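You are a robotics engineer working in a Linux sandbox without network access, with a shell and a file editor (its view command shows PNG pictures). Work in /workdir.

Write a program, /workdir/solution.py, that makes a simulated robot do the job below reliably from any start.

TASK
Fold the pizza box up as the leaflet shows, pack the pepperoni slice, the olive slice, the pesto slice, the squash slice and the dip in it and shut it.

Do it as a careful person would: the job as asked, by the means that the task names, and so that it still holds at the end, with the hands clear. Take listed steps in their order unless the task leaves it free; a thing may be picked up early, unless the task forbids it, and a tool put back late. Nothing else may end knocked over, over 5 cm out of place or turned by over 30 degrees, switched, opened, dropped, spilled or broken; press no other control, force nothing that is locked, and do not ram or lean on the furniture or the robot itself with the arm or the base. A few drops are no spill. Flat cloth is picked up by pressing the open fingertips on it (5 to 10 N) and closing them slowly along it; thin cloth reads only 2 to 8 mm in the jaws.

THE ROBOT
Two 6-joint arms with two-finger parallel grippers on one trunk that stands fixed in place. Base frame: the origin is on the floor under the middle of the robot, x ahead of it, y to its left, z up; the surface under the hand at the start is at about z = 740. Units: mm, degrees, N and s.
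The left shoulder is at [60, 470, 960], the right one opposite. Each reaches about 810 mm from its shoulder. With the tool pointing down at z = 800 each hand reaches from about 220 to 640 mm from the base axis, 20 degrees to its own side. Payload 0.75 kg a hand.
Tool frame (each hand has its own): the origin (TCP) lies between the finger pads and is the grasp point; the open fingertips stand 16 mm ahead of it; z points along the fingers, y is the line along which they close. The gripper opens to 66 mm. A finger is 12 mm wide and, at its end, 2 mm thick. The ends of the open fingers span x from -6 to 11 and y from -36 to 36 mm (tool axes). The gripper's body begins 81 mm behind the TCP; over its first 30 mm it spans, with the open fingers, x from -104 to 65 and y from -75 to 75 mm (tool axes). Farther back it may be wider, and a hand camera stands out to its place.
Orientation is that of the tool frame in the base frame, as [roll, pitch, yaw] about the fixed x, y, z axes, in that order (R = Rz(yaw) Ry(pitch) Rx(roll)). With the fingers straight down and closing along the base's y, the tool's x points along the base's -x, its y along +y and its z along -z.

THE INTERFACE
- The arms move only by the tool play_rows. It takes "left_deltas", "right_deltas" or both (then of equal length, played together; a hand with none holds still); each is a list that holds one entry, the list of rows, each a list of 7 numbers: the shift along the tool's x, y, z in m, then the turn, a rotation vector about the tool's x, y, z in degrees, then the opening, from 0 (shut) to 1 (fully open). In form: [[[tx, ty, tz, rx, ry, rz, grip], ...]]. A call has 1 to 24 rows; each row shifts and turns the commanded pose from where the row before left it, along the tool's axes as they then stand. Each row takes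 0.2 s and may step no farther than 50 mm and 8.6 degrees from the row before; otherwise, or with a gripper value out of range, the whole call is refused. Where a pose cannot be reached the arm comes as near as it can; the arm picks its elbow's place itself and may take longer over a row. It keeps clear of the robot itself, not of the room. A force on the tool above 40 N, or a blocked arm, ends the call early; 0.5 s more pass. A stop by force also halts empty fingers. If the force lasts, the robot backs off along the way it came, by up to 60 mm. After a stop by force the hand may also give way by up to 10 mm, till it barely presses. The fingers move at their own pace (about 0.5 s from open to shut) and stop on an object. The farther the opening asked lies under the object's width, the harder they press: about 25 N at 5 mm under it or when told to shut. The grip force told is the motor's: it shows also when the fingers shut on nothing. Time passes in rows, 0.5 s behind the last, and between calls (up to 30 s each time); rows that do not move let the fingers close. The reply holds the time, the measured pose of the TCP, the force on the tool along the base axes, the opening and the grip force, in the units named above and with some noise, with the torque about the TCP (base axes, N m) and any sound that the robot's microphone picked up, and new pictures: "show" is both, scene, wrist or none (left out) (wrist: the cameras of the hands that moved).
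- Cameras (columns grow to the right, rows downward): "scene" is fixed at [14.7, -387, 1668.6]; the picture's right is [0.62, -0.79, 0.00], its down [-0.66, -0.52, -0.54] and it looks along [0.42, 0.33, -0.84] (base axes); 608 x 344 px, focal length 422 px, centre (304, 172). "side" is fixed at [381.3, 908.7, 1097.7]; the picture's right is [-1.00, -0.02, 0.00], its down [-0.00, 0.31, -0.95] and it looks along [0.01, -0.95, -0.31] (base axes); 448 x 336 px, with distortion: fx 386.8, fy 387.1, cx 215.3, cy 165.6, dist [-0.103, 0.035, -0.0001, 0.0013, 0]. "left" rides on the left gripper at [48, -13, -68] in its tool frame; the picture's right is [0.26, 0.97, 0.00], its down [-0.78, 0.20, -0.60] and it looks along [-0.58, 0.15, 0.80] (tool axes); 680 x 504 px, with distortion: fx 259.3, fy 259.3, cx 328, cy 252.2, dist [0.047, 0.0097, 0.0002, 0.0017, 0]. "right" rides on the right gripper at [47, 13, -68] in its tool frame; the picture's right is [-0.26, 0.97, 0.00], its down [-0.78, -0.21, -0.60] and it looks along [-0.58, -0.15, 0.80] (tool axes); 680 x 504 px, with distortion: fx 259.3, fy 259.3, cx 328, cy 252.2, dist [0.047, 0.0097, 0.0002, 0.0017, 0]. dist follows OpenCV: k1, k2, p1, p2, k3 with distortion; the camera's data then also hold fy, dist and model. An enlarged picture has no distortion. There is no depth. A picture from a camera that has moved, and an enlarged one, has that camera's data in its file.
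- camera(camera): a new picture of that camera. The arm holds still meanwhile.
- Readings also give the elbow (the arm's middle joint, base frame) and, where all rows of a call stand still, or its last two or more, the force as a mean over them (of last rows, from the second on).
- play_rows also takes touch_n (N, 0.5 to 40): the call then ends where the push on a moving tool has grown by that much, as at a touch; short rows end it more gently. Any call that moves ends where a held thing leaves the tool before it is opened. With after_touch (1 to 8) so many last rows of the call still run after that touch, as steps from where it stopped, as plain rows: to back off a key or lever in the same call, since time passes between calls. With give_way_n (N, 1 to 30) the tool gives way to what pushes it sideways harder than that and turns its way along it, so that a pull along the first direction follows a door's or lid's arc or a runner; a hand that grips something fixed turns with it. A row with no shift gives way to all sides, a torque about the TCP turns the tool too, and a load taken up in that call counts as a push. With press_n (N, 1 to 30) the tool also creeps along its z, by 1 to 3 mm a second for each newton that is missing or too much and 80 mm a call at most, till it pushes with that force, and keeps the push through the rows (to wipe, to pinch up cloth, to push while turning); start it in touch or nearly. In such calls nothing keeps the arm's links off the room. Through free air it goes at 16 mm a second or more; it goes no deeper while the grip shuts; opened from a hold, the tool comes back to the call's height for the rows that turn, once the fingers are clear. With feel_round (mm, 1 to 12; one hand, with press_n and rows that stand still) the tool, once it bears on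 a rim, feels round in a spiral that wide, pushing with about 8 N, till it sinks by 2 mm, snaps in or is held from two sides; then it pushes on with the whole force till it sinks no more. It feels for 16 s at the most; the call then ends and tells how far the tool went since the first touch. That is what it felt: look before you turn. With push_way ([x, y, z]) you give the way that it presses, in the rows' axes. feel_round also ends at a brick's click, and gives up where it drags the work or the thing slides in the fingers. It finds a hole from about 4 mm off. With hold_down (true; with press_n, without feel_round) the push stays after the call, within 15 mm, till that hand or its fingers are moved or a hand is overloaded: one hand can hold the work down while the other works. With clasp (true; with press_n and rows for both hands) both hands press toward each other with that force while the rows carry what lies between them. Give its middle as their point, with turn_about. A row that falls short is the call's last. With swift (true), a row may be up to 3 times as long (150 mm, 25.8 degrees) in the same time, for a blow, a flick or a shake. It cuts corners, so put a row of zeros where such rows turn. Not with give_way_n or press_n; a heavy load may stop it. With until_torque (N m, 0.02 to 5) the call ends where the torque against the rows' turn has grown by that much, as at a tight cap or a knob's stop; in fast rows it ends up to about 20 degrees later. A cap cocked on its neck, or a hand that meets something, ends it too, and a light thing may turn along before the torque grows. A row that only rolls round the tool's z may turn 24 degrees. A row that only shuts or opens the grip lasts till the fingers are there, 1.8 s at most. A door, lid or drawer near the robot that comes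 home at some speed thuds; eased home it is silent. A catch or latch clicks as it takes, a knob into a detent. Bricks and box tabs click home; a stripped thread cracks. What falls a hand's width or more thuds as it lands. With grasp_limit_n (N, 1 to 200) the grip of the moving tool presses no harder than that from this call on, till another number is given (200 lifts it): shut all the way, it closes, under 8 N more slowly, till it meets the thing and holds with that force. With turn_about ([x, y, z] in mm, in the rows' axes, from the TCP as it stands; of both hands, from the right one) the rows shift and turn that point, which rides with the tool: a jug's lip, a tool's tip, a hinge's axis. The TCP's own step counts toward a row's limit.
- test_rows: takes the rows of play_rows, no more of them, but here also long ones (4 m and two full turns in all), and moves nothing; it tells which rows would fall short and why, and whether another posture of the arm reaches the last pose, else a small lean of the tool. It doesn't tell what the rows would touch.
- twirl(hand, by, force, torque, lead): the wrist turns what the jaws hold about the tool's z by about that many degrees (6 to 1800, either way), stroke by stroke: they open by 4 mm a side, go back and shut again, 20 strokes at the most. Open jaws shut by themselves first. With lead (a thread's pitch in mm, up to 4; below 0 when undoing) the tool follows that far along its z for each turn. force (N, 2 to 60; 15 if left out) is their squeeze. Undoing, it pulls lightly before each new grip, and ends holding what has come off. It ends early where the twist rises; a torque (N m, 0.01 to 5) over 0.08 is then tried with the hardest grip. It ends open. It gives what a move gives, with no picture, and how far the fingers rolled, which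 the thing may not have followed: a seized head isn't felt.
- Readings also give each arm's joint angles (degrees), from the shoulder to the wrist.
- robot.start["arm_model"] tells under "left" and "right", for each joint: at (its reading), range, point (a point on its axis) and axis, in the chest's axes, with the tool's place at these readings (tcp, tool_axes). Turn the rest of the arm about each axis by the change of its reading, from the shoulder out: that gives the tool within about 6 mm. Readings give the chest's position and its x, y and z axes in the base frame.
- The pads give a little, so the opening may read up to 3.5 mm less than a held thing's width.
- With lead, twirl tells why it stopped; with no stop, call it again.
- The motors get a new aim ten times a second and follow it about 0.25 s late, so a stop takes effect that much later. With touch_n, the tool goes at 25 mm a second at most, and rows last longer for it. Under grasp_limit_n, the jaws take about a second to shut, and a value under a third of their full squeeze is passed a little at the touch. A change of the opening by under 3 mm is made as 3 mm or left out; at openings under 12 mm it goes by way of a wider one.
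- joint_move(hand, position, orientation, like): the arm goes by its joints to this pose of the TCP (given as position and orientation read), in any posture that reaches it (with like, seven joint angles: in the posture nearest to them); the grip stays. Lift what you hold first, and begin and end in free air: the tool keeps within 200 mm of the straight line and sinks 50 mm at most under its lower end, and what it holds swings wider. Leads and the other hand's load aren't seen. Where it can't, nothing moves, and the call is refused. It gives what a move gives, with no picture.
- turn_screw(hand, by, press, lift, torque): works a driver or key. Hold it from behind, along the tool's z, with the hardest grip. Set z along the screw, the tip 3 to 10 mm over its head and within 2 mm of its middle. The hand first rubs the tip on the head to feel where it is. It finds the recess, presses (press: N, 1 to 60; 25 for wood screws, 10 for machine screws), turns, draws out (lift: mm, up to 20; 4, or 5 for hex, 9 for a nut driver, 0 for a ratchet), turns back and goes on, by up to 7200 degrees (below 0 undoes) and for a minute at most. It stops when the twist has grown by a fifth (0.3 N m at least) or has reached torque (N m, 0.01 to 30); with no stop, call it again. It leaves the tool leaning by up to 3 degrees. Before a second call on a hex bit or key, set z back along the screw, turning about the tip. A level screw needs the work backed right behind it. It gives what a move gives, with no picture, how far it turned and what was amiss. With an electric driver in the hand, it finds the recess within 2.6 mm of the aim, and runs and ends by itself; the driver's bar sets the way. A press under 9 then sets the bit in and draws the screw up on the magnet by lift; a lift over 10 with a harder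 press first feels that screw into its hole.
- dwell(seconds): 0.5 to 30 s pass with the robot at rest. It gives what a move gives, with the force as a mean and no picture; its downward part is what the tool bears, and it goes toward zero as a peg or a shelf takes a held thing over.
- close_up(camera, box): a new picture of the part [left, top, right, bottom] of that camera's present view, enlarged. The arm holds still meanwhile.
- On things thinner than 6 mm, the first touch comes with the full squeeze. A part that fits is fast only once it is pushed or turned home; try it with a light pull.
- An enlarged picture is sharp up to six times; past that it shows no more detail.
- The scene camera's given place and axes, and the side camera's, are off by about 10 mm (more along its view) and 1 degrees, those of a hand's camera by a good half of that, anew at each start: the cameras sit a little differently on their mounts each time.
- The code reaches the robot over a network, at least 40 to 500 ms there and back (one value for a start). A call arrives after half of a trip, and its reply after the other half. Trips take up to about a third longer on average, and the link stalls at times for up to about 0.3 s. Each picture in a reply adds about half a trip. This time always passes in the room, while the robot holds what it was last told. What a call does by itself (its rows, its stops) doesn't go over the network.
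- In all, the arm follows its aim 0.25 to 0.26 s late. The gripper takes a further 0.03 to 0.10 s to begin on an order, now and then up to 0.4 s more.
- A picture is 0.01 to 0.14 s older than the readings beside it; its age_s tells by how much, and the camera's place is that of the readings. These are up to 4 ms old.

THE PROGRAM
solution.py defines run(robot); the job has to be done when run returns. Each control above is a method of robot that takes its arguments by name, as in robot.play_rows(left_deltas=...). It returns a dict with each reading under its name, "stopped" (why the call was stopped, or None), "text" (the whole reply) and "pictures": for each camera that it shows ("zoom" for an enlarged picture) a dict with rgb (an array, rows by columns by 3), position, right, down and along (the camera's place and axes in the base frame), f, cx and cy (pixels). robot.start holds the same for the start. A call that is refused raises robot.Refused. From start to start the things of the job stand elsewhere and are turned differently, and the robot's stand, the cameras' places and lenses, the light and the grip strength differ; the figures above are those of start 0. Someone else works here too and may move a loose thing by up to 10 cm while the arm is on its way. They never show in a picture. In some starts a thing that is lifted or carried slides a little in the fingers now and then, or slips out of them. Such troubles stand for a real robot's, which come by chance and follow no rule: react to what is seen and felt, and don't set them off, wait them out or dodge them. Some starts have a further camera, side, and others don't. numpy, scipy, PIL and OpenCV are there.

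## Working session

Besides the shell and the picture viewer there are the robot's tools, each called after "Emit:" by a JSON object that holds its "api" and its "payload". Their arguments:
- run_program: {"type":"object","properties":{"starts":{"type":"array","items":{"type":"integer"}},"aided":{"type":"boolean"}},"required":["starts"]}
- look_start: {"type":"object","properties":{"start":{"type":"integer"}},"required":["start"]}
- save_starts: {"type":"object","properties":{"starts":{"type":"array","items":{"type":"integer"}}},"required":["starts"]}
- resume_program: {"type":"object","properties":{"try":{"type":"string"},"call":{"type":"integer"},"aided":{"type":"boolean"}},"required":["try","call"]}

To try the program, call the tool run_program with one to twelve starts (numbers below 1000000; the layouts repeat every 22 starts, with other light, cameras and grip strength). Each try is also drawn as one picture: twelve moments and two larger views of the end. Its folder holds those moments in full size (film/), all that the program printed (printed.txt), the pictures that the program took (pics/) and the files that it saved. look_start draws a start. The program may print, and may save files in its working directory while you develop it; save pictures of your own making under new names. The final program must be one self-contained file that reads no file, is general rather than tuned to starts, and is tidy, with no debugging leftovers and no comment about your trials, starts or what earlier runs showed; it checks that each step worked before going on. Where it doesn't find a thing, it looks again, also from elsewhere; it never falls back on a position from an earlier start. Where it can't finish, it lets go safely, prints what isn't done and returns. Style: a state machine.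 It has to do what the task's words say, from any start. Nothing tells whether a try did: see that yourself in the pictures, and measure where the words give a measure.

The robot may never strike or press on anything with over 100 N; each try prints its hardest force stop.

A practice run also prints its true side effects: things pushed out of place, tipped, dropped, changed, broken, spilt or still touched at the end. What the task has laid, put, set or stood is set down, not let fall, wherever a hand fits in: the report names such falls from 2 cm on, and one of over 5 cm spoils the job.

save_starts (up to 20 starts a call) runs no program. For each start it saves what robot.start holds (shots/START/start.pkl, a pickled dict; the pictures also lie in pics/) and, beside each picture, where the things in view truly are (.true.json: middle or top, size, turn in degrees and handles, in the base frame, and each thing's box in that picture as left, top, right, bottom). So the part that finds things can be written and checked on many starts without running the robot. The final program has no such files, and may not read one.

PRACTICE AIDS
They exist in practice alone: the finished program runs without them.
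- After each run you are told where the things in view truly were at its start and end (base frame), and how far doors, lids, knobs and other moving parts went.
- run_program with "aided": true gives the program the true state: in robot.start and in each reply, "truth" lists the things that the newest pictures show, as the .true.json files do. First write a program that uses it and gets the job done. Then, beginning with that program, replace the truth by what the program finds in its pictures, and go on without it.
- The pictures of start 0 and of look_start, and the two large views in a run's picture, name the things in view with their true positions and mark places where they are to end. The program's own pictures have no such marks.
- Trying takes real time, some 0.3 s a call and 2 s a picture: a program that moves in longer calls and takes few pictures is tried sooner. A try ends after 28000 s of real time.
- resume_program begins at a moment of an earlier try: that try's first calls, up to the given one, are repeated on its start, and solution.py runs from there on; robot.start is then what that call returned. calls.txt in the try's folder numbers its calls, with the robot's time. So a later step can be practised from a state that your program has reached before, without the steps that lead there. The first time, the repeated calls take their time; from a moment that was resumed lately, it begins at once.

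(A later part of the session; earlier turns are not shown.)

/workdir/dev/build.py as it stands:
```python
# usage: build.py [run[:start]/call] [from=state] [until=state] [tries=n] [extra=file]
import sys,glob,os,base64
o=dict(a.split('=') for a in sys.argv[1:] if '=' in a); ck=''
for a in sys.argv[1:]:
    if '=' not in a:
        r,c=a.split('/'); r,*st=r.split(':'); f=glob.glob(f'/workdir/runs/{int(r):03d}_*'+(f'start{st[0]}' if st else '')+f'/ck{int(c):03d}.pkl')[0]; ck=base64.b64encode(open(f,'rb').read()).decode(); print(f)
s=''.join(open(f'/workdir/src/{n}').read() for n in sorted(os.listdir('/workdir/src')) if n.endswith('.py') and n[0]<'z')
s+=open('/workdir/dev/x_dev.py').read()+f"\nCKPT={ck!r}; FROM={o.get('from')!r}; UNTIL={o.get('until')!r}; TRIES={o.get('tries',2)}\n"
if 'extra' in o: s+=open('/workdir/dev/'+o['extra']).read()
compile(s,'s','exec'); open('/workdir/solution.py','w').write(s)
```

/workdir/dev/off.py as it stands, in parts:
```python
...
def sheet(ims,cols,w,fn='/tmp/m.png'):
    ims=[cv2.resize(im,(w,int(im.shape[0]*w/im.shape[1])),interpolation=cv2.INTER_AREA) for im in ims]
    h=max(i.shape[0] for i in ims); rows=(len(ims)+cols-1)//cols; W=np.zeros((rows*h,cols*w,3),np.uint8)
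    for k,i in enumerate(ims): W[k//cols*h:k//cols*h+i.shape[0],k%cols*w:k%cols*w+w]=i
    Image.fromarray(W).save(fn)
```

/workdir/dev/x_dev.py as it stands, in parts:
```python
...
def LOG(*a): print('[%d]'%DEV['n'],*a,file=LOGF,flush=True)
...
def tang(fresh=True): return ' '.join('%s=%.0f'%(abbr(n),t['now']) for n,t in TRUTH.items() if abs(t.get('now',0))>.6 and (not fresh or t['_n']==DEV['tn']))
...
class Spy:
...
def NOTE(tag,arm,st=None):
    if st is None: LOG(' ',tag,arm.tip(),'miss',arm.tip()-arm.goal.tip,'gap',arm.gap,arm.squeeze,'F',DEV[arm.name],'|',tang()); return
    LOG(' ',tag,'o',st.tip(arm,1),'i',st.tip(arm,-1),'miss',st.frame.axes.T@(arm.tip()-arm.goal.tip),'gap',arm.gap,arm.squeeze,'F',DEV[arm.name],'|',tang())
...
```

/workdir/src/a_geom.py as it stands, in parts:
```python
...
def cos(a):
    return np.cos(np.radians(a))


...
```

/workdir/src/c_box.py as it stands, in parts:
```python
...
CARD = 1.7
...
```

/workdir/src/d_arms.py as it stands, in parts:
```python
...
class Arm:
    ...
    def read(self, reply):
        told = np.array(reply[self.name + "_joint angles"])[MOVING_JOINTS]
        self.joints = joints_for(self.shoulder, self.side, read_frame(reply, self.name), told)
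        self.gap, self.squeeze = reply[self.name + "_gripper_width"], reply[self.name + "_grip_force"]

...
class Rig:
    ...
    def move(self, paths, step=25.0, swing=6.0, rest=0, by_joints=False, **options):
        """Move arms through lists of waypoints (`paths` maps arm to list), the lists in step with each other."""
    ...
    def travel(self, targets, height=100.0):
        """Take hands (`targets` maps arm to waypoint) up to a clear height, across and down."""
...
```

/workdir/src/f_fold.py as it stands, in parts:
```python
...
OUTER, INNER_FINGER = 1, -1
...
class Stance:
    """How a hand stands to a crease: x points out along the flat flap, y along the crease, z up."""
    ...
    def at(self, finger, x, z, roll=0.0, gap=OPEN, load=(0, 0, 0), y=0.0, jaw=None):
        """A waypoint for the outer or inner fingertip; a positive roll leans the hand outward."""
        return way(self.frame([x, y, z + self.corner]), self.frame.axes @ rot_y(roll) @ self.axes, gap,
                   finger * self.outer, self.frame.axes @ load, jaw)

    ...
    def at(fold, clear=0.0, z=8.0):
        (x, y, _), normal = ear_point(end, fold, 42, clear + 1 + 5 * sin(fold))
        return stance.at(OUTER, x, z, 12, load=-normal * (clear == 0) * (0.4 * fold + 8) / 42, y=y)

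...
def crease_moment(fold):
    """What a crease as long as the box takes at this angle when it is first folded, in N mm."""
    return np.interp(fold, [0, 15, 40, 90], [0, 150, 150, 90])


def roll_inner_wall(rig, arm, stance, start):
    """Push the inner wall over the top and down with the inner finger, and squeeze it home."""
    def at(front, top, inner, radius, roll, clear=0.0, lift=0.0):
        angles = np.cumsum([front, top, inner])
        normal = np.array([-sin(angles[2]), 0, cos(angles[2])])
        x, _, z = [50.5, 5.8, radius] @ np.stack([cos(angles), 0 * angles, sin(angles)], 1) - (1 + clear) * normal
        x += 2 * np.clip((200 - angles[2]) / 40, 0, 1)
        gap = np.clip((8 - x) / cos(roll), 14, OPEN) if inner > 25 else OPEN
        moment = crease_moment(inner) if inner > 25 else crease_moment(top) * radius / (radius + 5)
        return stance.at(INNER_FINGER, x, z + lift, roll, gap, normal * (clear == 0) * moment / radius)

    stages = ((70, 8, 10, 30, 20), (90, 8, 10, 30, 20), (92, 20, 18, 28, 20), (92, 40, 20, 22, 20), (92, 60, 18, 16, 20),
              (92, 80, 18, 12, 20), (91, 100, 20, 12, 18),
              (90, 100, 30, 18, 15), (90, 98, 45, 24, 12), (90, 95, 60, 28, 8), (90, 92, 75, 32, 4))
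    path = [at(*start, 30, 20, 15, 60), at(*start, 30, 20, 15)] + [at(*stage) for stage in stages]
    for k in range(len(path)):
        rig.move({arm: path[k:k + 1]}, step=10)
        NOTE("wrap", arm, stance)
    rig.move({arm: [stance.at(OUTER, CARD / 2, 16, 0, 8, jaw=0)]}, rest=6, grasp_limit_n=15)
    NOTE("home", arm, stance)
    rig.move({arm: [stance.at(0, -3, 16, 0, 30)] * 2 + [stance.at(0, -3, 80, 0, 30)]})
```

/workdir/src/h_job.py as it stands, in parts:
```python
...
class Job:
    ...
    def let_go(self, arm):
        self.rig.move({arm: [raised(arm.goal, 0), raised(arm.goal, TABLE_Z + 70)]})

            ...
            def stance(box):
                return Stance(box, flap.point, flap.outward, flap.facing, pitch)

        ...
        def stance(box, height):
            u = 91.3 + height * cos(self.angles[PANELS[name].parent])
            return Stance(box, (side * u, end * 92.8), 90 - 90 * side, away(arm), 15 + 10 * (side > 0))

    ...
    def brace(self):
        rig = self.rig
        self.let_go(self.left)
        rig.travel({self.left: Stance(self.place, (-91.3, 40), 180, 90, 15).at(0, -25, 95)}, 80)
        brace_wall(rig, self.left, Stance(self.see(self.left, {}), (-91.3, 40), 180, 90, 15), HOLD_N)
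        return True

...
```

```bash
cd /workdir; cat runs/027_start8/log.txt | sed -E 's/ [nf]be=[0-9-]+//g' | cut -c1-220
```

```text
[281] STATE brace t=617
[284]  see l 121 143 [401.1  69.2] -0.4 fs=78 ns=80 ffe=90 nfe=91 iw=10 wt=5 fw=44 | T ([404.0, 65.0], 0.0, 0) iw=9 wt=6 ns=80 fw=44 ffe=90 nfe=91
[287]   brace o [ 1.2 -1.8  6.9] i [-53.5  -1.7   0.1] miss [ 1.5 -1.7 -0.6] gap 55.1 5.9 F [-6.  4. 21.] | iw=9 wt=6 ns=92 fw=43 ffe=90 nfe=91
[287] END brace True iw=9 wt=6 ns=92 fs=78 fw=43 ffe=90 nfe=91 ([404.0, 65.0], 0.0, 0)
[287] STATE inner wall t=629
[289]  see r 47 48 [402.   66.1] -0.2 fs=78 ns=80 ffe=90 nfe=91 iw=10 wt=5 fw=44 | T ([404.0, 65.0], 0.0, 0) iw=9 wt=6 ns=92 fw=43 ffe=90 nfe=91
[290]   wrap o [134.4   0.7  93.6] i [ 72.2   0.3 115.7] miss [ 0.5  0.5 -0.4] gap 66.0 0.0 F [10.  8. -3.] | iw=9 wt=6 ns=92 fs=78 fw=43 nfe=91
[291]   wrap o [135.3  -0.6  34. ] i [73.2 -0.7 56.2] miss [ 1.4 -0.7  0.1] gap 66.0 0.1 F [-1. -1.  5.] | iw=9 wt=6 ns=92 fw=43 ffe=90 nfe=91
[292]   wrap o [79.8 -2.5 62.2] i [18.  -2.9 85.2] miss [-4.6 -2.7  1.9] gap 66.0 0.0 F [-8. -9.  2.] | iw=10 wt=8 ns=92 fw=73 ffe=90 nfe=91
[293]   wrap o [51.5 -3.7 63.5] i [-10.2  -4.1  86.4] miss [-3.2 -3.9  1.1] gap 65.8 0.0 F [ -9. -11.   3.] | iw=11 wt=9 ns=92 fw=90 ffe=92 nfe=91
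[294]   wrap o [39.7 -3.8 57.3] i [-22.2  -4.1  80.2] miss [-3.1 -3.9  2.1] gap 66.0 0.0 F [ -6. -11.   6.] | iw=22 wt=20 ns=92 fw=91 ffe=94 nfe=91
[295]   wrap o [34.5 -5.1 44.9] i [-27.4  -5.6  67.6] miss [-4.9 -5.3  1.5] gap 66.0 0.0 F [-6. -7.  7.] | iw=24 wt=39 ns=92 fw=90 ffe=99 nfe=91
[296]   wrap o [37.8 -5.2 35.4] i [-24.1  -5.8  58.1] miss [-3.2 -5.5  1.1] gap 66.0 0.1 F [4. 5. 9.] | iw=25 wt=62 ns=92 fw=83 ffe=99 nfe=91
[297]   wrap o [43.5 -5.3 26.8] i [-18.7  -5.8  48.9] miss [ 0.3 -5.5 -1. ] gap 66.0 0.2 F [ 2.  4. 12.] | iw=25 wt=84 ns=92 fw=76 ffe=94 nfe=91
[298]   wrap o [44.2 -4.9 28.5] i [-18.6  -5.6  48.8] miss [-1.2 -5.3  4.8] gap 66.0 0.1 F [-10.  -7.  13.] | iw=25 wt=84 ns=92 fw=76 ffe=95 nfe=91
[299]   wrap o [26.6 -1.5 32.1] i [-24.7  -2.1  45.3] miss [ 7.  -1.8  3.8] gap 53.0 1.4 F [-10.  -7.  17.] | iw=35 wt=78 ns=92 fw=80 ffe=98 nfe=91
[300]   wrap o [13.3 -0.3 34.2] i [-27.2  -0.5  43. ] miss [-0.5 -0.4 10.6] gap 41.5 3.4 F [-8. -3. 16.] | iw=48 wt=69 ns=92 fw=81 ffe=98 nfe=91
[301]   wrap o [ 5.4 -0.5 35.7] i [-27.2  -0.7  40.9] miss [-5.6 -0.6 15.1] gap 33.0 3.2 F [-10.  -7.  18.] | iw=65 wt=56 ns=92 fw=83 ffe=98 nfe=91
[302]   wrap o [ 3.3 -0.6 34.7] i [-26.9  -0.7  37.8] miss [-8.8 -0.7 17.7] gap 30.4 2.6 F [-8. -6. 17.] | iw=84 wt=42 ns=92 fw=87 ffe=98 nfe=91
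[303]   home o [ 0.4 -0.4 29.5] i [-22.4  -0.5  29.8] miss [-7.9 -0.5 13.6] gap 22.8 12.4 F [-1.  0. 13.] | iw=103 wt=41 ns=92 fw=91 ffe=96 nfe=91
[306]  see r 118 118 [403.5  69.4] -0.4 fs=78 ns=80 ffe=90 nfe=91 iw=68 wt=34 fw=46 | T ([405.0, 65.0], 0.0, 0) iw=55 wt=44 ns=92 fw=51 ffe=89 nfe=91
[306] END inner wall False iw=55 wt=44 ns=92 fs=78 fw=51 ffe=89 nfe=91 ([405.0, 65.0], 0.0, 0)
[306] lag [[-0.17, -1.06, -0.14, 0.17, -0.03, -0.04], [0.09, 0.73, 0.34, 0.14, 0.2, 0.13]] [[0.11, -0.84, -0.49, 0.13, -0.13, -0.0], [0.07, 0.63, 0.34, 0.11, 0.11, 0.15]]
```

```bash
cd /workdir; python3 - <<'E'
s=open('src/f_fold.py').read()
a=s.index("    stages = ((70, 8, 10, 30, 20)")
s=s[:a]+'''    stages = ((70, 8, 10, 16, 20), (90, 8, 10, 16, 20), (92, 20, 18, 16, 20), (92, 40, 20, 16, 20), (92, 60, 20, 17, 20),
              (92, 80, 22, 18, 20), (91, 98, 24, 19, 18),
              (90, 98, 35, 20, 15), (90, 98, 48, 21, 12), (90, 95, 60, 22, 8), (90, 92, 75, 23, 4))
    path = [at(*start, 16, 20, 15, 60), at(*start, 16, 20, 15)] + [at(*stage) for stage in stages]
    for k in range(len(path)):
        rig.move({arm: path[k:k + 1]}, step=10)
        NOTE("wrap", arm, stance)
    rig.move({arm: [stance.at(OUTER, CARD / 2, 28, 0, 8, jaw=0)]}, rest=6, grasp_limit_n=10)
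    NOTE("home", arm, stance)
    for z in (24, 20, 16):
        rig.move({arm: [stance.at(OUTER, CARD / 2, z, 0, 8, (0, 0, -14), jaw=0)]})
        NOTE("wipe", arm, stance)
    rig.move({arm: [stance.at(OUTER, CARD / 2, 16, 0, 8, jaw=0)]}, rest=4, grasp_limit_n=25)
    NOTE("home", arm, stance)
    rig.move({arm: [stance.at(0, -3, 16, 0, 30)] * 2 + [stance.at(0, -3, 80, 0, 30)]})


def square_wall(rig, arm, stance):
    """Push a side wall upright, so that it settles as steeply as its crease allows."""
    rig.travel({arm: stance.at(OUTER, 24, 62, 0, 60)}, 80)
    rig.move({arm: [stance.at(OUTER, 22, 30, 0, 60), stance.at(OUTER, -1.5, 30, 0, 60, (-1.5, 0, 0))]}, step=15)
    NOTE("square", arm, stance)
    rig.move({arm: [stance.at(OUTER, 18, 30, 0, 60), stance.at(OUTER, 18, 70, 0, 60)]}, step=10)


'''
open('src/f_fold.py','w').write(s)
s=open('src/h_job.py').read()
s=s.replace('''        rig = self.rig
        self.let_go(self.left)
        rig.travel({self.left: Stance(self.place, (-91.3, 40)''','''        rig = self.rig
        square_wall(rig, self.right, Stance(self.place, (91.3, -50), 0, -90, 25))
        rig.travel({self.right: Stance(self.place, (0, -95.7), -90, 0).at(0, 70, 125)}, 80)
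        self.let_go(self.left)
        rig.travel({self.left: Stance(self.place, (-91.3, 40)''')
open('src/h_job.py','w').write(s)
E
grep -n "def away" -A3 src/f_fold.py; cd dev; python3 build.py 24/281 tries=1 from=brace
```

```text
26:def away(arm):
27-    """The facing that turns a hand's bulky side away from the other hand."""
28-    return -90.0 * arm.side
29-
/workdir/runs/024_start8/ck281.pkl
```

Emit:
{"api": "resume_program", "payload": {"try": "024_start8", "call": 281, "aided": true}}

```text
start 8: the program ran to its end; ended at 675 s after 33 calls; force stops 0; side effects: pizza is still touched; pizza left side is still touched; picture: runs/028_start8/film.png
truly, at the start (base frame, mm): pizza box middle [355.0, 49.0, 741.0], turned 3.0 degrees; pepperoni slice middle [326.0, -290.0, 759.0], turned -89.0 degrees; pizza box inside top [355.0, 50.0, 742.0], turned 3.0 degrees; olive slice middle [332.0, -380.0, 759.0], turned -88.0 degrees; pesto slice middle [434.0, -284.0, 759.0], turned -84.0 degrees; squash slice middle [440.0, -374.0, 759.0], turned -88.0 degrees; dip middle [539.0, -323.0, 760.0], turned -87.0 degrees; pizza box left front ear middle [245.0, -78.0, 741.0], turned to -0.0 degrees (shut 90.0, open 0.0); pizza box front wall middle [361.0, -72.0, 741.0], turned to -0.0 degrees (shut 90.0, open 0.0); pizza box left side middle [239.0, 44.0, 741.0], turned to 0.0 degrees (shut 90.0, open 0.0); pizza box wall top middle [362.0, -100.0, 741.0], turned to -0.0 degrees (shut 90.0, open 0.0); pizza box inner wall middle [363.0, -128.0, 741.0], turned to -0.0 degrees (shut 90.0, open 0.0); pizza box right front ear middle [477.0, -68.0, 741.0], turned to -0.0 degrees (shut 90.0, open 0.0); pizza box right side middle [472.0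, 54.0, 741.0], turned to 0.0 degrees (shut 90.0, open 0.0); pizza box left back ear middle [234.0, 164.0, 741.0], turned to 0.0 degrees (shut 90.0, open 0.0); pizza box back wall middle [350.0, 170.0, 741.0], turned to -0.0 degrees (shut 90.0, open 0.0)
truly, at the end (base frame, mm): pizza box middle [404.0, 65.0, 741.0], turned -1.0 degrees; pepperoni slice middle [326.0, -290.0, 759.0], turned -89.0 degrees; pizza box inside top [404.0, 67.0, 742.0], turned -1.0 degrees; olive slice middle [332.0, -380.0, 759.0], turned -88.0 degrees; pesto slice middle [434.0, -284.0, 759.0], turned -84.0 degrees; squash slice middle [440.0, -374.0, 759.0], turned -88.0 degrees; dip middle [539.0, -323.0, 760.0], turned -87.0 degrees; pizza box left back ear middle [342.0, 161.0, 766.0], turned to 84.5 degrees (shut 90.0, open 0.0); pizza box left side middle [314.0, 66.0, 767.0], turned to 91.7 degrees (shut 90.0, open 0.0); pizza box inner wall middle [403.0, -77.0, 807.0], turned to 8.3 degrees (shut 90.0, open 0.0); pizza box back wall middle [405.0, 186.0, 741.0], turned to 0.0 degrees (shut 90.0, open 0.0); pizza box wall top middle [403.0, -65.0, 782.0], turned to 6.7 degrees (shut 90.0, open 0.0); pizza box front wall middle [403.0, -47.0, 761.0], turned to 49.8 degrees (shut 90.0, open 0.0); pizza box left front ear middle [342.0, -26.0, 766.0], turned to 91.2 degrees (shut 90.0, open 0.0); pizza box right back ear middle [472.0, 160.0, 770.0], turned to 84.1 degrees (shut 90.0, open 0.0); pizza box right front ear middle [469.0, -28.0, 770.0], turned to 90.0 degrees (shut 90.0, open 0.0)
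truly, parts that move: pizza box left front ear turns from 90 (shut) to 0 (open) degrees: -0 at the start, -0 to 91.4 on the way, 91.2 at the end; pizza box front wall turns from 90 (shut) to 0 (open) degrees: -0 at the start, -0 to 90.2 on the way, 49.8 at the end; pizza box left side turns from 90 (shut) to 0 (open) degrees: 0 at the start, 0 to 91.7 on the way, 91.7 at the end; pizza box wall top turns from 90 (shut) to 0 (open) degrees: -0 at the start, -0 to 7.1 on the way, 6.7 at the end; pizza box inner wall turns from 90 (shut) to 0 (open) degrees: -0 at the start, -0 to 8.9 on the way, 8.3 at the end; pizza box right front ear turns from 90 (shut) to 0 (open) degrees: -0 at the start, -0 to 90.1 on the way, 90 at the end; pizza box right side turns from 90 (shut) to 0 (open) degrees: 0 at the start, 0 to 91.7 on the way, 82.5 at the end; pizza box left back ear turns from 90 (shut) to 0 (open) degrees: 0 at the start, 0 to 84.5 on the way, 84.5 at the end
EXC inner wall Trouble('the box is not where it was')
calls 314 nbe=84 iw=8 fbe=84 wt=7 ns=92 fs=82 fw=50 ffe=90 nfe=91
```

```bash
cd /workdir; cat runs/028_start8/log.txt | sed -E 's/ [nf]be=[0-9-]+//g' | cut -c1-220
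```

```text
[281] STATE brace t=617
[283]   square o [-0.9  0.5 29.2] i [-60.7   0.2  28.9] miss [ 0.7  0.3 -1. ] gap 59.8 3.2 F [22. 18. -8.] | iw=9 wt=6 ns=80 fs=92 fw=44 ffe=90
[288]  see l 119 142 [401.1  69.1] -0.4 fs=78 ns=80 ffe=90 nfe=91 iw=10 wt=5 fw=44 | T ([404.0, 65.0], -1.0, 0) iw=9 wt=6 ns=80 fw=44 ffe=90 nfe=91
[291]   brace o [ 1.3 -0.7  7.2] i [-54.4  -0.2   0.3] miss [ 1.1 -0.5 -0.3] gap 56.1 6.3 F [-3.  3. 23.] | iw=9 wt=6 ns=92 fw=43 ffe=90 nfe=91
[291] END brace True iw=9 wt=6 ns=92 fs=82 fw=43 ffe=90 nfe=91 ([404.0, 65.0], 0.0, 0)
[291] STATE inner wall t=641
[293]  see r 46 47 [401.9  66.6] -0.3 fs=78 ns=80 ffe=90 nfe=91 iw=10 wt=5 fw=43 | T ([404.0, 65.0], 0.0, 0) iw=9 wt=6 ns=92 fw=43 ffe=90 nfe=91
[294]   wrap o [126.4   0.1  80.3] i [ 65.2  -0.4 102. ] miss [ 0.2 -0.2 -1.8] gap 64.9 0.2 F [11.  9. -4.] | iw=9 wt=6 ns=92 fw=43 ffe=90 nfe=91
[295]   wrap o [126.7  -1.9  22.1] i [65.7 -1.9 44.2] miss [ 0.6 -1.9  0.2] gap 64.9 0.3 F [2. 2. 5.] | iw=8 wt=6 ns=92 fw=29 ffe=90 nfe=91
[296]   wrap o [72.9 -7.9 47.3] i [12.1 -9.4 69.9] miss [-10.6  -8.7   0.8] gap 64.9 0.0 F [ -7. -10.   2.] | iw=8 wt=6 ns=92 fw=33 ffe=90 nfe=91
[297]   wrap o [50.5 -8.4 48.4] i [-10.4  -9.8  70.8] miss [-8.1 -9.1 -0.9] gap 64.9 0.1 F [ -9. -11.   2.] | iw=8 wt=6 ns=92 fw=45 ffe=90 nfe=91
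[298]   wrap o [ 38.1 -16.3  41. ] i [-22.9 -18.4  63. ] miss [-12.  -17.4  -5.5] gap 64.9 0.1 F [ -8. -10.   2.] | iw=8 wt=6 ns=92 fw=50 ffe=90 nfe=91
[299]   wrap o [ 40.  -16.2  31.5] i [-21.4 -17.8  52.6] miss [ -4.4 -17.   -9.8] gap 64.9 0.1 F [ -8. -10.   4.] | iw=8 wt=6 ns=92 fw=46 ffe=90 nfe=91
[300]   wrap o [41.3 -9.4 24.7] i [-20.1 -10.1  45.6] miss [  1.8  -9.7 -10.1] gap 64.9 0.1 F [-8. -8.  4.] | iw=8 wt=6 ns=92 fw=44 ffe=90 nfe=91
[301]   wrap o [44.7 -3.1 16.5] i [-16.8  -3.2  37. ] miss [ 7.8 -3.1 -9.9] gap 64.9 0.0 F [-8. -8.  4.] | iw=8 wt=6 ns=92 fw=44 ffe=90 nfe=91
[302]   wrap o [48.3 -0.2 12.3] i [-13.8   0.2  31.2] miss [ 9.  -0.  -8.1] gap 64.9 0.0 F [ -9. -10.   3.] | iw=8 wt=6 ns=92 fw=44 ffe=90 nfe=91
[303]   wrap o [42.2  7.6 12.7] i [-5.8  9.2 23. ] miss [ 24.7   8.4 -15. ] gap 49.1 0.6 F [-4. -6.  3.] | iw=8 wt=6 ns=92 fw=46 ffe=90 nfe=91
[304]   wrap o [35.3 10.1 14.7] i [ 4.3 11.3 19.9] miss [ 24.9  10.7 -12.7] gap 31.5 0.0 F [ -9. -11.   2.] | iw=8 wt=6 ns=92 fw=52 ffe=90 nfe=91
[305]   wrap o [30.9 10.7 17.6] i [ 5.3 11.4 20.2] miss [22.1 11.1 -9.9] gap 25.7 0.4 F [-10. -12.   2.] | iw=8 wt=7 ns=92 fw=57 ffe=90 nfe=91
[306]   wrap o [26.2  9.8 20.1] i [ 6.6 10.3 20.8] miss [18.4 10.1 -7. ] gap 19.7 0.1 F [ -9. -12.   2.] | iw=9 wt=7 ns=92 fw=63 ffe=90 nfe=91
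[307]   home o [ 1.5  4.3 27. ] i [-0.4  4.3 27. ] miss [ 3.7  4.3 -1. ] gap 1.9 9.8 F [ -9. -16.   2.] | iw=6 wt=4 ns=92 fw=89 ffe=90 nfe=91
[308]   wipe o [ 1.1  3.9 20.2] i [-1.3  3.9 20.2] miss [ 3.1  3.9 -3.8] gap 2.4 11.7 F [ 5.  3. 16.] | iw=5 wt=4 ns=92 fw=90 ffe=90 nfe=91
[309]   wipe o [ 0.8  3.9 16.5] i [-1.2  3.9 16.5] miss [ 2.9  3.9 -3.5] gap 2.0 11.0 F [ 4.  3. 18.] | iw=5 wt=4 ns=92 fw=90 ffe=90 nfe=91
[310]   wipe o [ 1.1  4.3 14.4] i [-1.1  4.3 14.4] miss [ 3.1  4.3 -1.6] gap 2.2 11.0 F [ 4.  3. 20.] | iw=5 wt=3 ns=92 fw=90 ffe=90 nfe=91
[311]   home o [ 0.9  4.3 14.5] i [-0.5  4.3 14.5] miss [ 3.4  4.3 -1.5] gap 1.4 30.2 F [ -9. -15.   4.] | iw=5 wt=3 ns=92 fw=90 ffe=90 nfe=91
[314]  see r 16 74 [402.2  63.4] 1.2 fs=78 ns=80 ffe=90 nfe=91 iw=92 wt=91 fw=45 | T ([404.0, 65.0], -1.0, 0) iw=8 wt=7 ns=92 fw=50 ffe=90 nfe=91
[314] [('run', 1157), ('tuck_inner_wall', 1083), ('front_stance', 1051), ('see', 925)] Trouble('the box is not where it was')
[314] lag [[-0.12, -0.95, -0.41, 0.23, 0.06, -0.24], [0.09, 0.73, 0.34, 0.13, 0.19, 0.14]] [[0.14, -0.87, -0.14, 0.07, -0.43, 0.01], [0.07, 0.65, 0.39, 0.14, 0.13, 0.16]]
```

```bash
cd /workdir; python3 - <<'E'
s=open('src/f_fold.py').read()
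s=s.replace("    path = [at(*start, 16, 20, 15, 60), at(*start, 16, 20, 15)] + [at(*stage) for stage in stages]\n",
"""    outside = 50.5 * cos(start[0]) + 57 * cos(sum(start)) + 16
    path = [stance.at(INNER_FINGER, outside, z, 20) for z in (110, 66)] + [at(*stage) for stage in stages]
""").replace("(70, 8, 10, 16, 20), (90, 8","(90, 8")
s=s.replace("moment = crease_moment(inner) if inner > 25 else crease_moment(top) * radius / (radius + 5)","moment = crease_moment(inner) if inner > 25 else 20 if top < 10 else crease_moment(top) * radius / (radius + 5)")
open('src/f_fold.py','w').write(s)
E
cd dev; python3 build.py 28/291 tries=1
```

```text
/workdir/runs/028_start8/ck291.pkl
```

Emit:
{"api": "resume_program", "payload": {"try": "028_start8", "call": 291, "aided": true}}

```text
start 8: the program ran to its end; ended at 674 s after 22 calls; force stops 0; side effects: pizza is still touched; pizza left side is still touched; picture: runs/029_start8/film.png
truly, at the start (base frame, mm): pizza box middle [355.0, 49.0, 741.0], turned 3.0 degrees; pepperoni slice middle [326.0, -290.0, 759.0], turned -89.0 degrees; pizza box inside top [355.0, 50.0, 742.0], turned 3.0 degrees; olive slice middle [332.0, -380.0, 759.0], turned -88.0 degrees; pesto slice middle [434.0, -284.0, 759.0], turned -84.0 degrees; squash slice middle [440.0, -374.0, 759.0], turned -88.0 degrees; dip middle [539.0, -323.0, 760.0], turned -87.0 degrees; pizza box left front ear middle [245.0, -78.0, 741.0], turned to -0.0 degrees (shut 90.0, open 0.0); pizza box front wall middle [361.0, -72.0, 741.0], turned to -0.0 degrees (shut 90.0, open 0.0); pizza box left side middle [239.0, 44.0, 741.0], turned to 0.0 degrees (shut 90.0, open 0.0); pizza box wall top middle [362.0, -100.0,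 741.0], turned to -0.0 degrees (shut 90.0, open 0.0); pizza box inner wall middle [363.0, -128.0, 741.0], turned to -0.0 degrees (shut 90.0, open 0.0); pizza box right front ear middle [477.0, -68.0, 741.0], turned to -0.0 degrees (shut 90.0, open 0.0); pizza box right side middle [472.0, 54.0, 741.0], turned to 0.0 degrees (shut 90.0, open 0.0); pizza box left back ear middle [234.0, 164.0, 741.0], turned to 0.0 degrees (shut 90.0, open 0.0); pizza box back wall middle [350.0, 170.0, 741.0], turned to -0.0 degrees (shut 90.0, open 0.0)
truly, at the end (base frame, mm): pizza box middle [404.0, 64.0, 741.0], turned -1.0 degrees; pepperoni slice middle [326.0, -290.0, 759.0], turned -89.0 degrees; pizza box inside top [404.0, 66.0, 742.0], turned -1.0 degrees; olive slice middle [332.0, -380.0, 759.0], turned -88.0 degrees; pesto slice middle [434.0, -284.0, 759.0], turned -84.0 degrees; squash slice middle [440.0, -374.0, 759.0], turned -88.0 degrees; dip middle [539.0, -323.0, 760.0], turned -87.0 degrees; pizza box left back ear middle [342.0, 161.0, 766.0], turned to 84.5 degrees (shut 90.0, open 0.0); pizza box left side middle [313.0, 66.0, 767.0], turned to 91.7 degrees (shut 90.0, open 0.0); pizza box back wall middle [406.0, 185.0, 741.0], turned to 0.0 degrees (shut 90.0, open 0.0); pizza box inner wall middle [403.0, -40.0, 796.0], turned to 63.5 degrees (shut 90.0, open 0.0); pizza box wall top middle [402.0, -63.0, 784.0], turned to 41.9 degrees (shut 90.0, open 0.0); pizza box front wall middle [402.0, -47.0, 761.0], turned to 51.3 degrees (shut 90.0, open 0.0); pizza box right back ear middle [473.0, 159.0, 770.0], turned to 84.1 degrees (shut 90.0, open 0.0); pizza box left front ear middle [341.0, -28.0, 766.0], turned to 89.6 degrees (shut 90.0, open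 0.0); pizza box right front ear middle [468.0, -30.0, 770.0], turned to 87.6 degrees (shut 90.0, open 0.0)
truly, parts that move: pizza box left front ear turns from 90 (shut) to 0 (open) degrees: -0 at the start, -0 to 91.4 on the way, 89.6 at the end; pizza box front wall turns from 90 (shut) to 0 (open) degrees: -0 at the start, -0 to 90.7 on the way, 51.3 at the end; pizza box left side turns from 90 (shut) to 0 (open) degrees: 0 at the start, 0 to 91.7 on the way, 91.7 at the end; pizza box wall top turns from 90 (shut) to 0 (open) degrees: -0 at the start, -0 to 77 on the way, 41.9 at the end; pizza box inner wall turns from 90 (shut) to 0 (open) degrees: -0 at the start, -0 to 109.3 on the way, 63.5 at the end; pizza box right front ear turns from 90 (shut) to 0 (open) degrees: -0 at the start, -0 to 96.6 on the way, 87.6 at the end; pizza box right side turns from 90 (shut) to 0 (open) degrees: 0 at the start, 0 to 91.7 on the way, 82.4 at the end; pizza box left back ear turns from 90 (shut) to 0 (open) degrees: 0 at the start, 0 to 84.5 on the way, 84.5 at the end
FAILED inner wall
calls 313 nbe=84 ns=92 iw=64 wt=42 fw=51 nfe=90 fbe=84 ffe=88 fs=82
```

```bash
cd /workdir; cat runs/029_start8/log.txt | sed -E 's/ [nf]be=[0-9-]+//g' | cut -c1-220
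```

```text
[291] STATE inner wall t=641
[293]  see r 46 47 [401.8  66.9] -0.3 fs=78 ns=80 ffe=90 nfe=91 iw=10 wt=5 fw=43 | T ([404.0, 65.0], 0.0, 0) ns=92 iw=9 wt=6 fw=43 nfe=91 ffe=90
[294]   wrap o [143.4  -0.   86.4] i [ 82.3  -0.5 108.1] miss [-1.  -0.3 -1.5] gap 64.9 0.1 F [10.  8. -4.] | ns=92 iw=9 wt=6 fw=43 nfe=91 fs=82
[295]   wrap o [144.5  -0.4  44.1] i [83.5 -0.6 66.2] miss [ 0.2 -0.5  0.5] gap 64.9 0.1 F [2. 1. 5.] | ns=92 iw=9 wt=6 fw=43 nfe=91 ffe=90
[296]   wrap o [58.3 -0.1 48.6] i [-2.7 -0.1 70.5] miss [-0.4 -0.1 -0.9] gap 64.8 0.1 F [ -8. -10.   2.] | ns=92 iw=11 wt=9 fw=90 nfe=91 ffe=90
[297]   wrap o [48.5  0.2 44. ] i [-12.   -0.   66.2] miss [-1.3  0.1 -2.4] gap 64.4 0.0 F [ -7. -14.   4.] | ns=92 iw=20 wt=26 fw=91 nfe=91 ffe=93
[298]   wrap o [44.  -0.2 38.7] i [-17.1  -0.3  60.8] miss [-0.3 -0.3 -2.1] gap 64.9 0.0 F [ -6. -12.   7.] | ns=92 iw=20 wt=46 fw=91 nfe=91 ffe=96
[299]   wrap o [42.4 -0.3 33.6] i [-19.1  -0.3  55.6] miss [ 2.8 -0.3 -0.7] gap 65.3 0.1 F [-5. -8. 10.] | ns=92 iw=20 wt=61 fw=91 nfe=91 ffe=97
[300]   wrap o [40.4  0.8 25.8] i [-21.1   0.7  47.7] miss [3.6 0.8 0.1] gap 65.3 0.5 F [-6. -9. 11.] | ns=92 iw=41 wt=68 fw=90 nfe=91 ffe=95
[301]   wrap o [41.   1.3 21.8] i [-21.1   1.6  42.5] miss [1.6 1.5 2.2] gap 65.5 1.2 F [-7. -8.  8.] | ns=92 iw=53 wt=70 fw=90 nfe=91 ffe=93
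[302]   wrap o [33.4  2.9 19.1] i [-17.4   4.1  31. ] miss [14.6  3.5 -7.8] gap 52.2 2.1 F [-3. -2.  5.] | ns=92 iw=74 wt=76 fw=88 nfe=91 ffe=89
[303]   wrap o [26.2  3.2 21.4] i [-11.9   3.8  28.6] miss [12.3  3.5 -5. ] gap 38.8 1.9 F [-8. -6.  4.] | ns=92 iw=87 wt=77 fw=89 nfe=90 ffe=90
[304]   wrap o [18.4  3.3 23.8] i [-8.9  3.9 27.3] miss [ 8.7  3.6 -3.3] gap 27.5 3.3 F [-5. -4.  1.] | ns=92 iw=96 wt=76 fw=89 nfe=90 ffe=90
[305]   wrap o [16.9  3.  26. ] i [-8.4  3.4 27.6] miss [ 6.2  3.2 -0.6] gap 25.3 2.9 F [-0.  5.  3.] | ns=92 iw=98 wt=75 fw=89 nfe=90 ffe=90
[306]   home o [ 2.   1.  28.5] i [-7.4  1.  28.5] miss [0.5 1.  0.5] gap 9.4 8.9 F [4. 4. 7.] | ns=92 iw=103 wt=72 fw=90 nfe=90 ffe=90
[307]   wipe o [ 2.5  1.1 23.3] i [-7.5  1.1 23.3] miss [ 0.6  1.1 -0.7] gap 10.0 11.6 F [-2. -4. 15.] | ns=92 iw=104 wt=71 fw=90 nfe=90 ffe=90
[308]   wipe o [ 2.3  0.4 15. ] i [-6.9  0.5 15. ] miss [ 0.8  0.5 -5. ] gap 9.2 8.8 F [ 3.  4. 12.] | ns=92 iw=107 wt=71 fw=90 nfe=90 ffe=90
[309]   wipe o [ 2.  -0.1 14. ] i [-5.1 -0.1 14. ] miss [ 1.6 -0.1 -2. ] gap 7.1 16.3 F [-3. -6. 17.] | ns=92 iw=109 wt=71 fw=90 nfe=90 ffe=90
[310]   home o [ 1.8  0.  14.1] i [-5.   0.  14.1] miss [ 1.5  0.  -1.9] gap 6.8 25.9 F [-1. -4.  3.] | ns=92 iw=109 wt=71 fw=90 nfe=90 ffe=90
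[313]  see r 115 115 [403.7  70.5] -0.7 fs=78 ns=80 ffe=90 nfe=91 iw=73 wt=35 fw=45 | T ([404.0, 64.0], -1.0, 0) ns=92 iw=64 wt=42 fw=51 nfe=90 ffe=88
[313] END inner wall False ns=92 iw=64 wt=42 fw=51 nfe=90 ffe=88 fs=82 ([404.0, 64.0], -1.0, 0)
[313] lag [[-0.12, -0.95, -0.41, 0.23, 0.06, -0.24], [0.09, 0.73, 0.34, 0.13, 0.19, 0.14]] [[0.08, -0.73, -0.44, 0.08, -0.29, 0.02], [0.07, 0.62, 0.39, 0.14, 0.12, 0.16]]
```

```bash
cd /workdir; cat > dev/x_raw.py <<'E'
def run(robot):
    spy=Spy(robot)
    def T(r):
        for t in r['truth']:
            if 'box' in t['name']: LOG({k:v for k,v in t.items() if k in('name','centre','now','size')})
    r=spy.camera(camera='scene'); cv2.imwrite('a.jpg',r['pictures']['scene']['rgb'][...,::-1]); T(r)
    r=spy.close_up(camera='right',box=[200,0,440,200]); cv2.imwrite('b.jpg',r['pictures']['zoom']['rgb'][...,::-1])
    r=spy.close_up(camera='right',box=[260,260,460,440]); cv2.imwrite('c.jpg',r['pictures']['zoom']['rgb'][...,::-1])
    r=spy.camera(camera='left'); cv2.imwrite('d.jpg',r['pictures']['left']['rgb'][...,::-1])
    LOG(tang(False))
    try:
        r=spy.camera(camera='side'); cv2.imwrite('e.jpg',r['pictures']['side']['rgb'][...,::-1]); LOG(tang())
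    except Exception as e: LOG(e)
E
cd dev; python3 build.py extra=x_raw.py
```

```text
(no output)
```

Emit:
{"api": "resume_program", "payload": {"try": "029_start8", "call": 310, "aided": true}}

```text
start 8: the program ran to its end; ended at 672 s after 5 calls; force stops 0; side effects: pizza is still touched; pizza front is still touched; pizza inner is still touched; pizza left side is still touched; picture: runs/030_start8/film.png
truly, at the start (base frame, mm): pizza box middle [355.0, 49.0, 741.0], turned 3.0 degrees; pepperoni slice middle [326.0, -290.0, 759.0], turned -89.0 degrees; pizza box inside top [355.0, 50.0, 742.0], turned 3.0 degrees; olive slice middle [332.0, -380.0, 759.0], turned -88.0 degrees; pesto slice middle [434.0, -284.0, 759.0], turned -84.0 degrees; squash slice middle [440.0, -374.0, 759.0], turned -88.0 degrees; dip middle [539.0, -323.0, 760.0], turned -87.0 degrees; pizza box left front ear middle [245.0, -78.0, 741.0], turned to -0.0 degrees (shut 90.0, open 0.0); pizza box front wall middle [361.0, -72.0, 741.0], turned to -0.0 degrees (shut 90.0, open 0.0); pizza box left side middle [239.0, 44.0, 741.0], turned to 0.0 degrees (shut 90.0, open 0.0); pizza box wall top middle [362.0, -100.0, 741.0], turned to -0.0 degrees (shut 90.0, open 0.0); pizza box inner wall middle [363.0, -128.0, 741.0], turned to -0.0 degrees (shut 90.0, open 0.0); pizza box right front ear middle [477.0, -68.0, 741.0], turned to -0.0 degrees (shut 90.0, open 0.0); pizza box right side middle [472.0, 54.0, 741.0], turned to 0.0 degrees (shut 90.0, open 0.0); pizza box left back ear middle [234.0, 164.0, 741.0], turned to 0.0 degrees (shut 90.0, open 0.0); pizza box back wall middle [350.0, 170.0, 741.0], turned to -0.0 degrees (shut 90.0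, open 0.0)
truly, at the end (base frame, mm): pizza box middle [404.0, 64.0, 741.0], turned -1.0 degrees; pepperoni slice middle [326.0, -290.0, 759.0], turned -89.0 degrees; pizza box inside top [404.0, 66.0, 742.0], turned -1.0 degrees; olive slice middle [332.0, -380.0, 759.0], turned -88.0 degrees; pesto slice middle [434.0, -284.0, 759.0], turned -84.0 degrees; squash slice middle [440.0, -374.0, 759.0], turned -88.0 degrees; dip middle [539.0, -323.0, 760.0], turned -87.0 degrees; pizza box inner wall middle [403.0, -26.0, 769.0], turned to 109.3 degrees (shut 90.0, open 0.0); pizza box front wall middle [403.0, -31.0, 767.0], turned to 89.9 degrees (shut 90.0, open 0.0); pizza box wall top middle [403.0, -28.0, 793.0], turned to 70.8 degrees (shut 90.0, open 0.0); pizza box left back ear middle [342.0, 161.0, 766.0], turned to 84.5 degrees (shut 90.0, open 0.0); pizza box left side middle [313.0, 66.0, 767.0], turned to 91.7 degrees (shut 90.0, open 0.0); pizza box back wall middle [406.0, 185.0, 741.0], turned to 0.0 degrees (shut 90.0, open 0.0); pizza box right back ear middle [470.0, 159.0, 767.0], turned to 84.1 degrees (shut 90.0, open 0.0); pizza box right side middle [496.0, 63.0, 767.0], turned to 88.5 degrees (shut 90.0, open 0.0); pizza box left lid wing middle [300.0, 307.0, 741.0], turned to 0.0 degrees (shut 90.0, open 0.0)
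truly, parts that move: pizza box left front ear turns from 90 (shut) to 0 (open) degrees: -0 at the start, -0 to 91.4 on the way, 89.6 at the end; pizza box front wall turns from 90 (shut) to 0 (open) degrees: -0 at the start, -0 to 90.7 on the way, 89.9 at the end; pizza box left side turns from 90 (shut) to 0 (open) degrees: 0 at the start, 0 to 91.7 on the way, 91.7 at the end; pizza box wall top turns from 90 (shut) to 0 (open) degrees: -0 at the start, -0 to 77 on the way, 70.8 at the end; pizza box inner wall turns from 90 (shut) to 0 (open) degrees: -0 at the start, -0 to 109.3 on the way, 109.3 at the end; pizza box right front ear turns from 90 (shut) to 0 (open) degrees: -0 at the start, -0 to 96.6 on the way, 89.6 at the end; pizza box right side turns from 90 (shut) to 0 (open) degrees: 0 at the start, 0 to 88.5 on the way, 88.5 at the end; pizza box left back ear turns from 90 (shut) to 0 (open) degrees: 0 at the start, 0 to 84.5 on the way, 84.5 at the end
```

```bash
cd /workdir; cat runs/030_start8/log.txt | cut -c1-240; cd dev; python3 -c "
exec(open('off.py').read())
sheet([np.array(Image.open(f)) for f in sorted(glob.glob('/workdir/runs/030_start8/?.jpg'))],3,560)"
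```

```text
[1] {'name': 'pizza box', 'centre': [404.0, 64.0, 741.0], 'size': [182.0, 191.0, 2.0]}
[1] {'name': 'pizza box inside', 'size': [156.0, 156.0]}
[1] {'name': 'pizza box inner wall', 'centre': [403.0, -26.0, 769.0], 'now': 109.3}
[1] {'name': 'pizza box front wall', 'centre': [403.0, -31.0, 767.0], 'now': 89.9}
[1] {'name': 'pizza box wall top', 'centre': [403.0, -28.0, 793.0], 'now': 70.9}
[1] {'name': 'pizza box left front ear', 'centre': [341.0, -28.0, 766.0], 'now': 89.6}
[1] {'name': 'pizza box left back ear', 'centre': [342.0, 161.0, 766.0], 'now': 84.5}
[1] {'name': 'pizza box left side', 'centre': [313.0, 66.0, 767.0], 'now': 91.7}
[1] {'name': 'pizza box right front ear', 'centre': [465.0, -29.0, 767.0], 'now': 89.6}
[1] {'name': 'pizza box back wall', 'centre': [406.0, 185.0, 741.0], 'now': 0.0}
[1] {'name': 'pizza box right back ear', 'centre': [470.0, 159.0, 767.0], 'now': 84.1}
[4] iw=109 fw=90 wt=71 nfe=90 nbe=84 ns=92 ffe=90 fbe=84
[5] iw=109 fw=90 wt=71 nfe=90 nbe=84 ns=92 ffe=90 fbe=84
```

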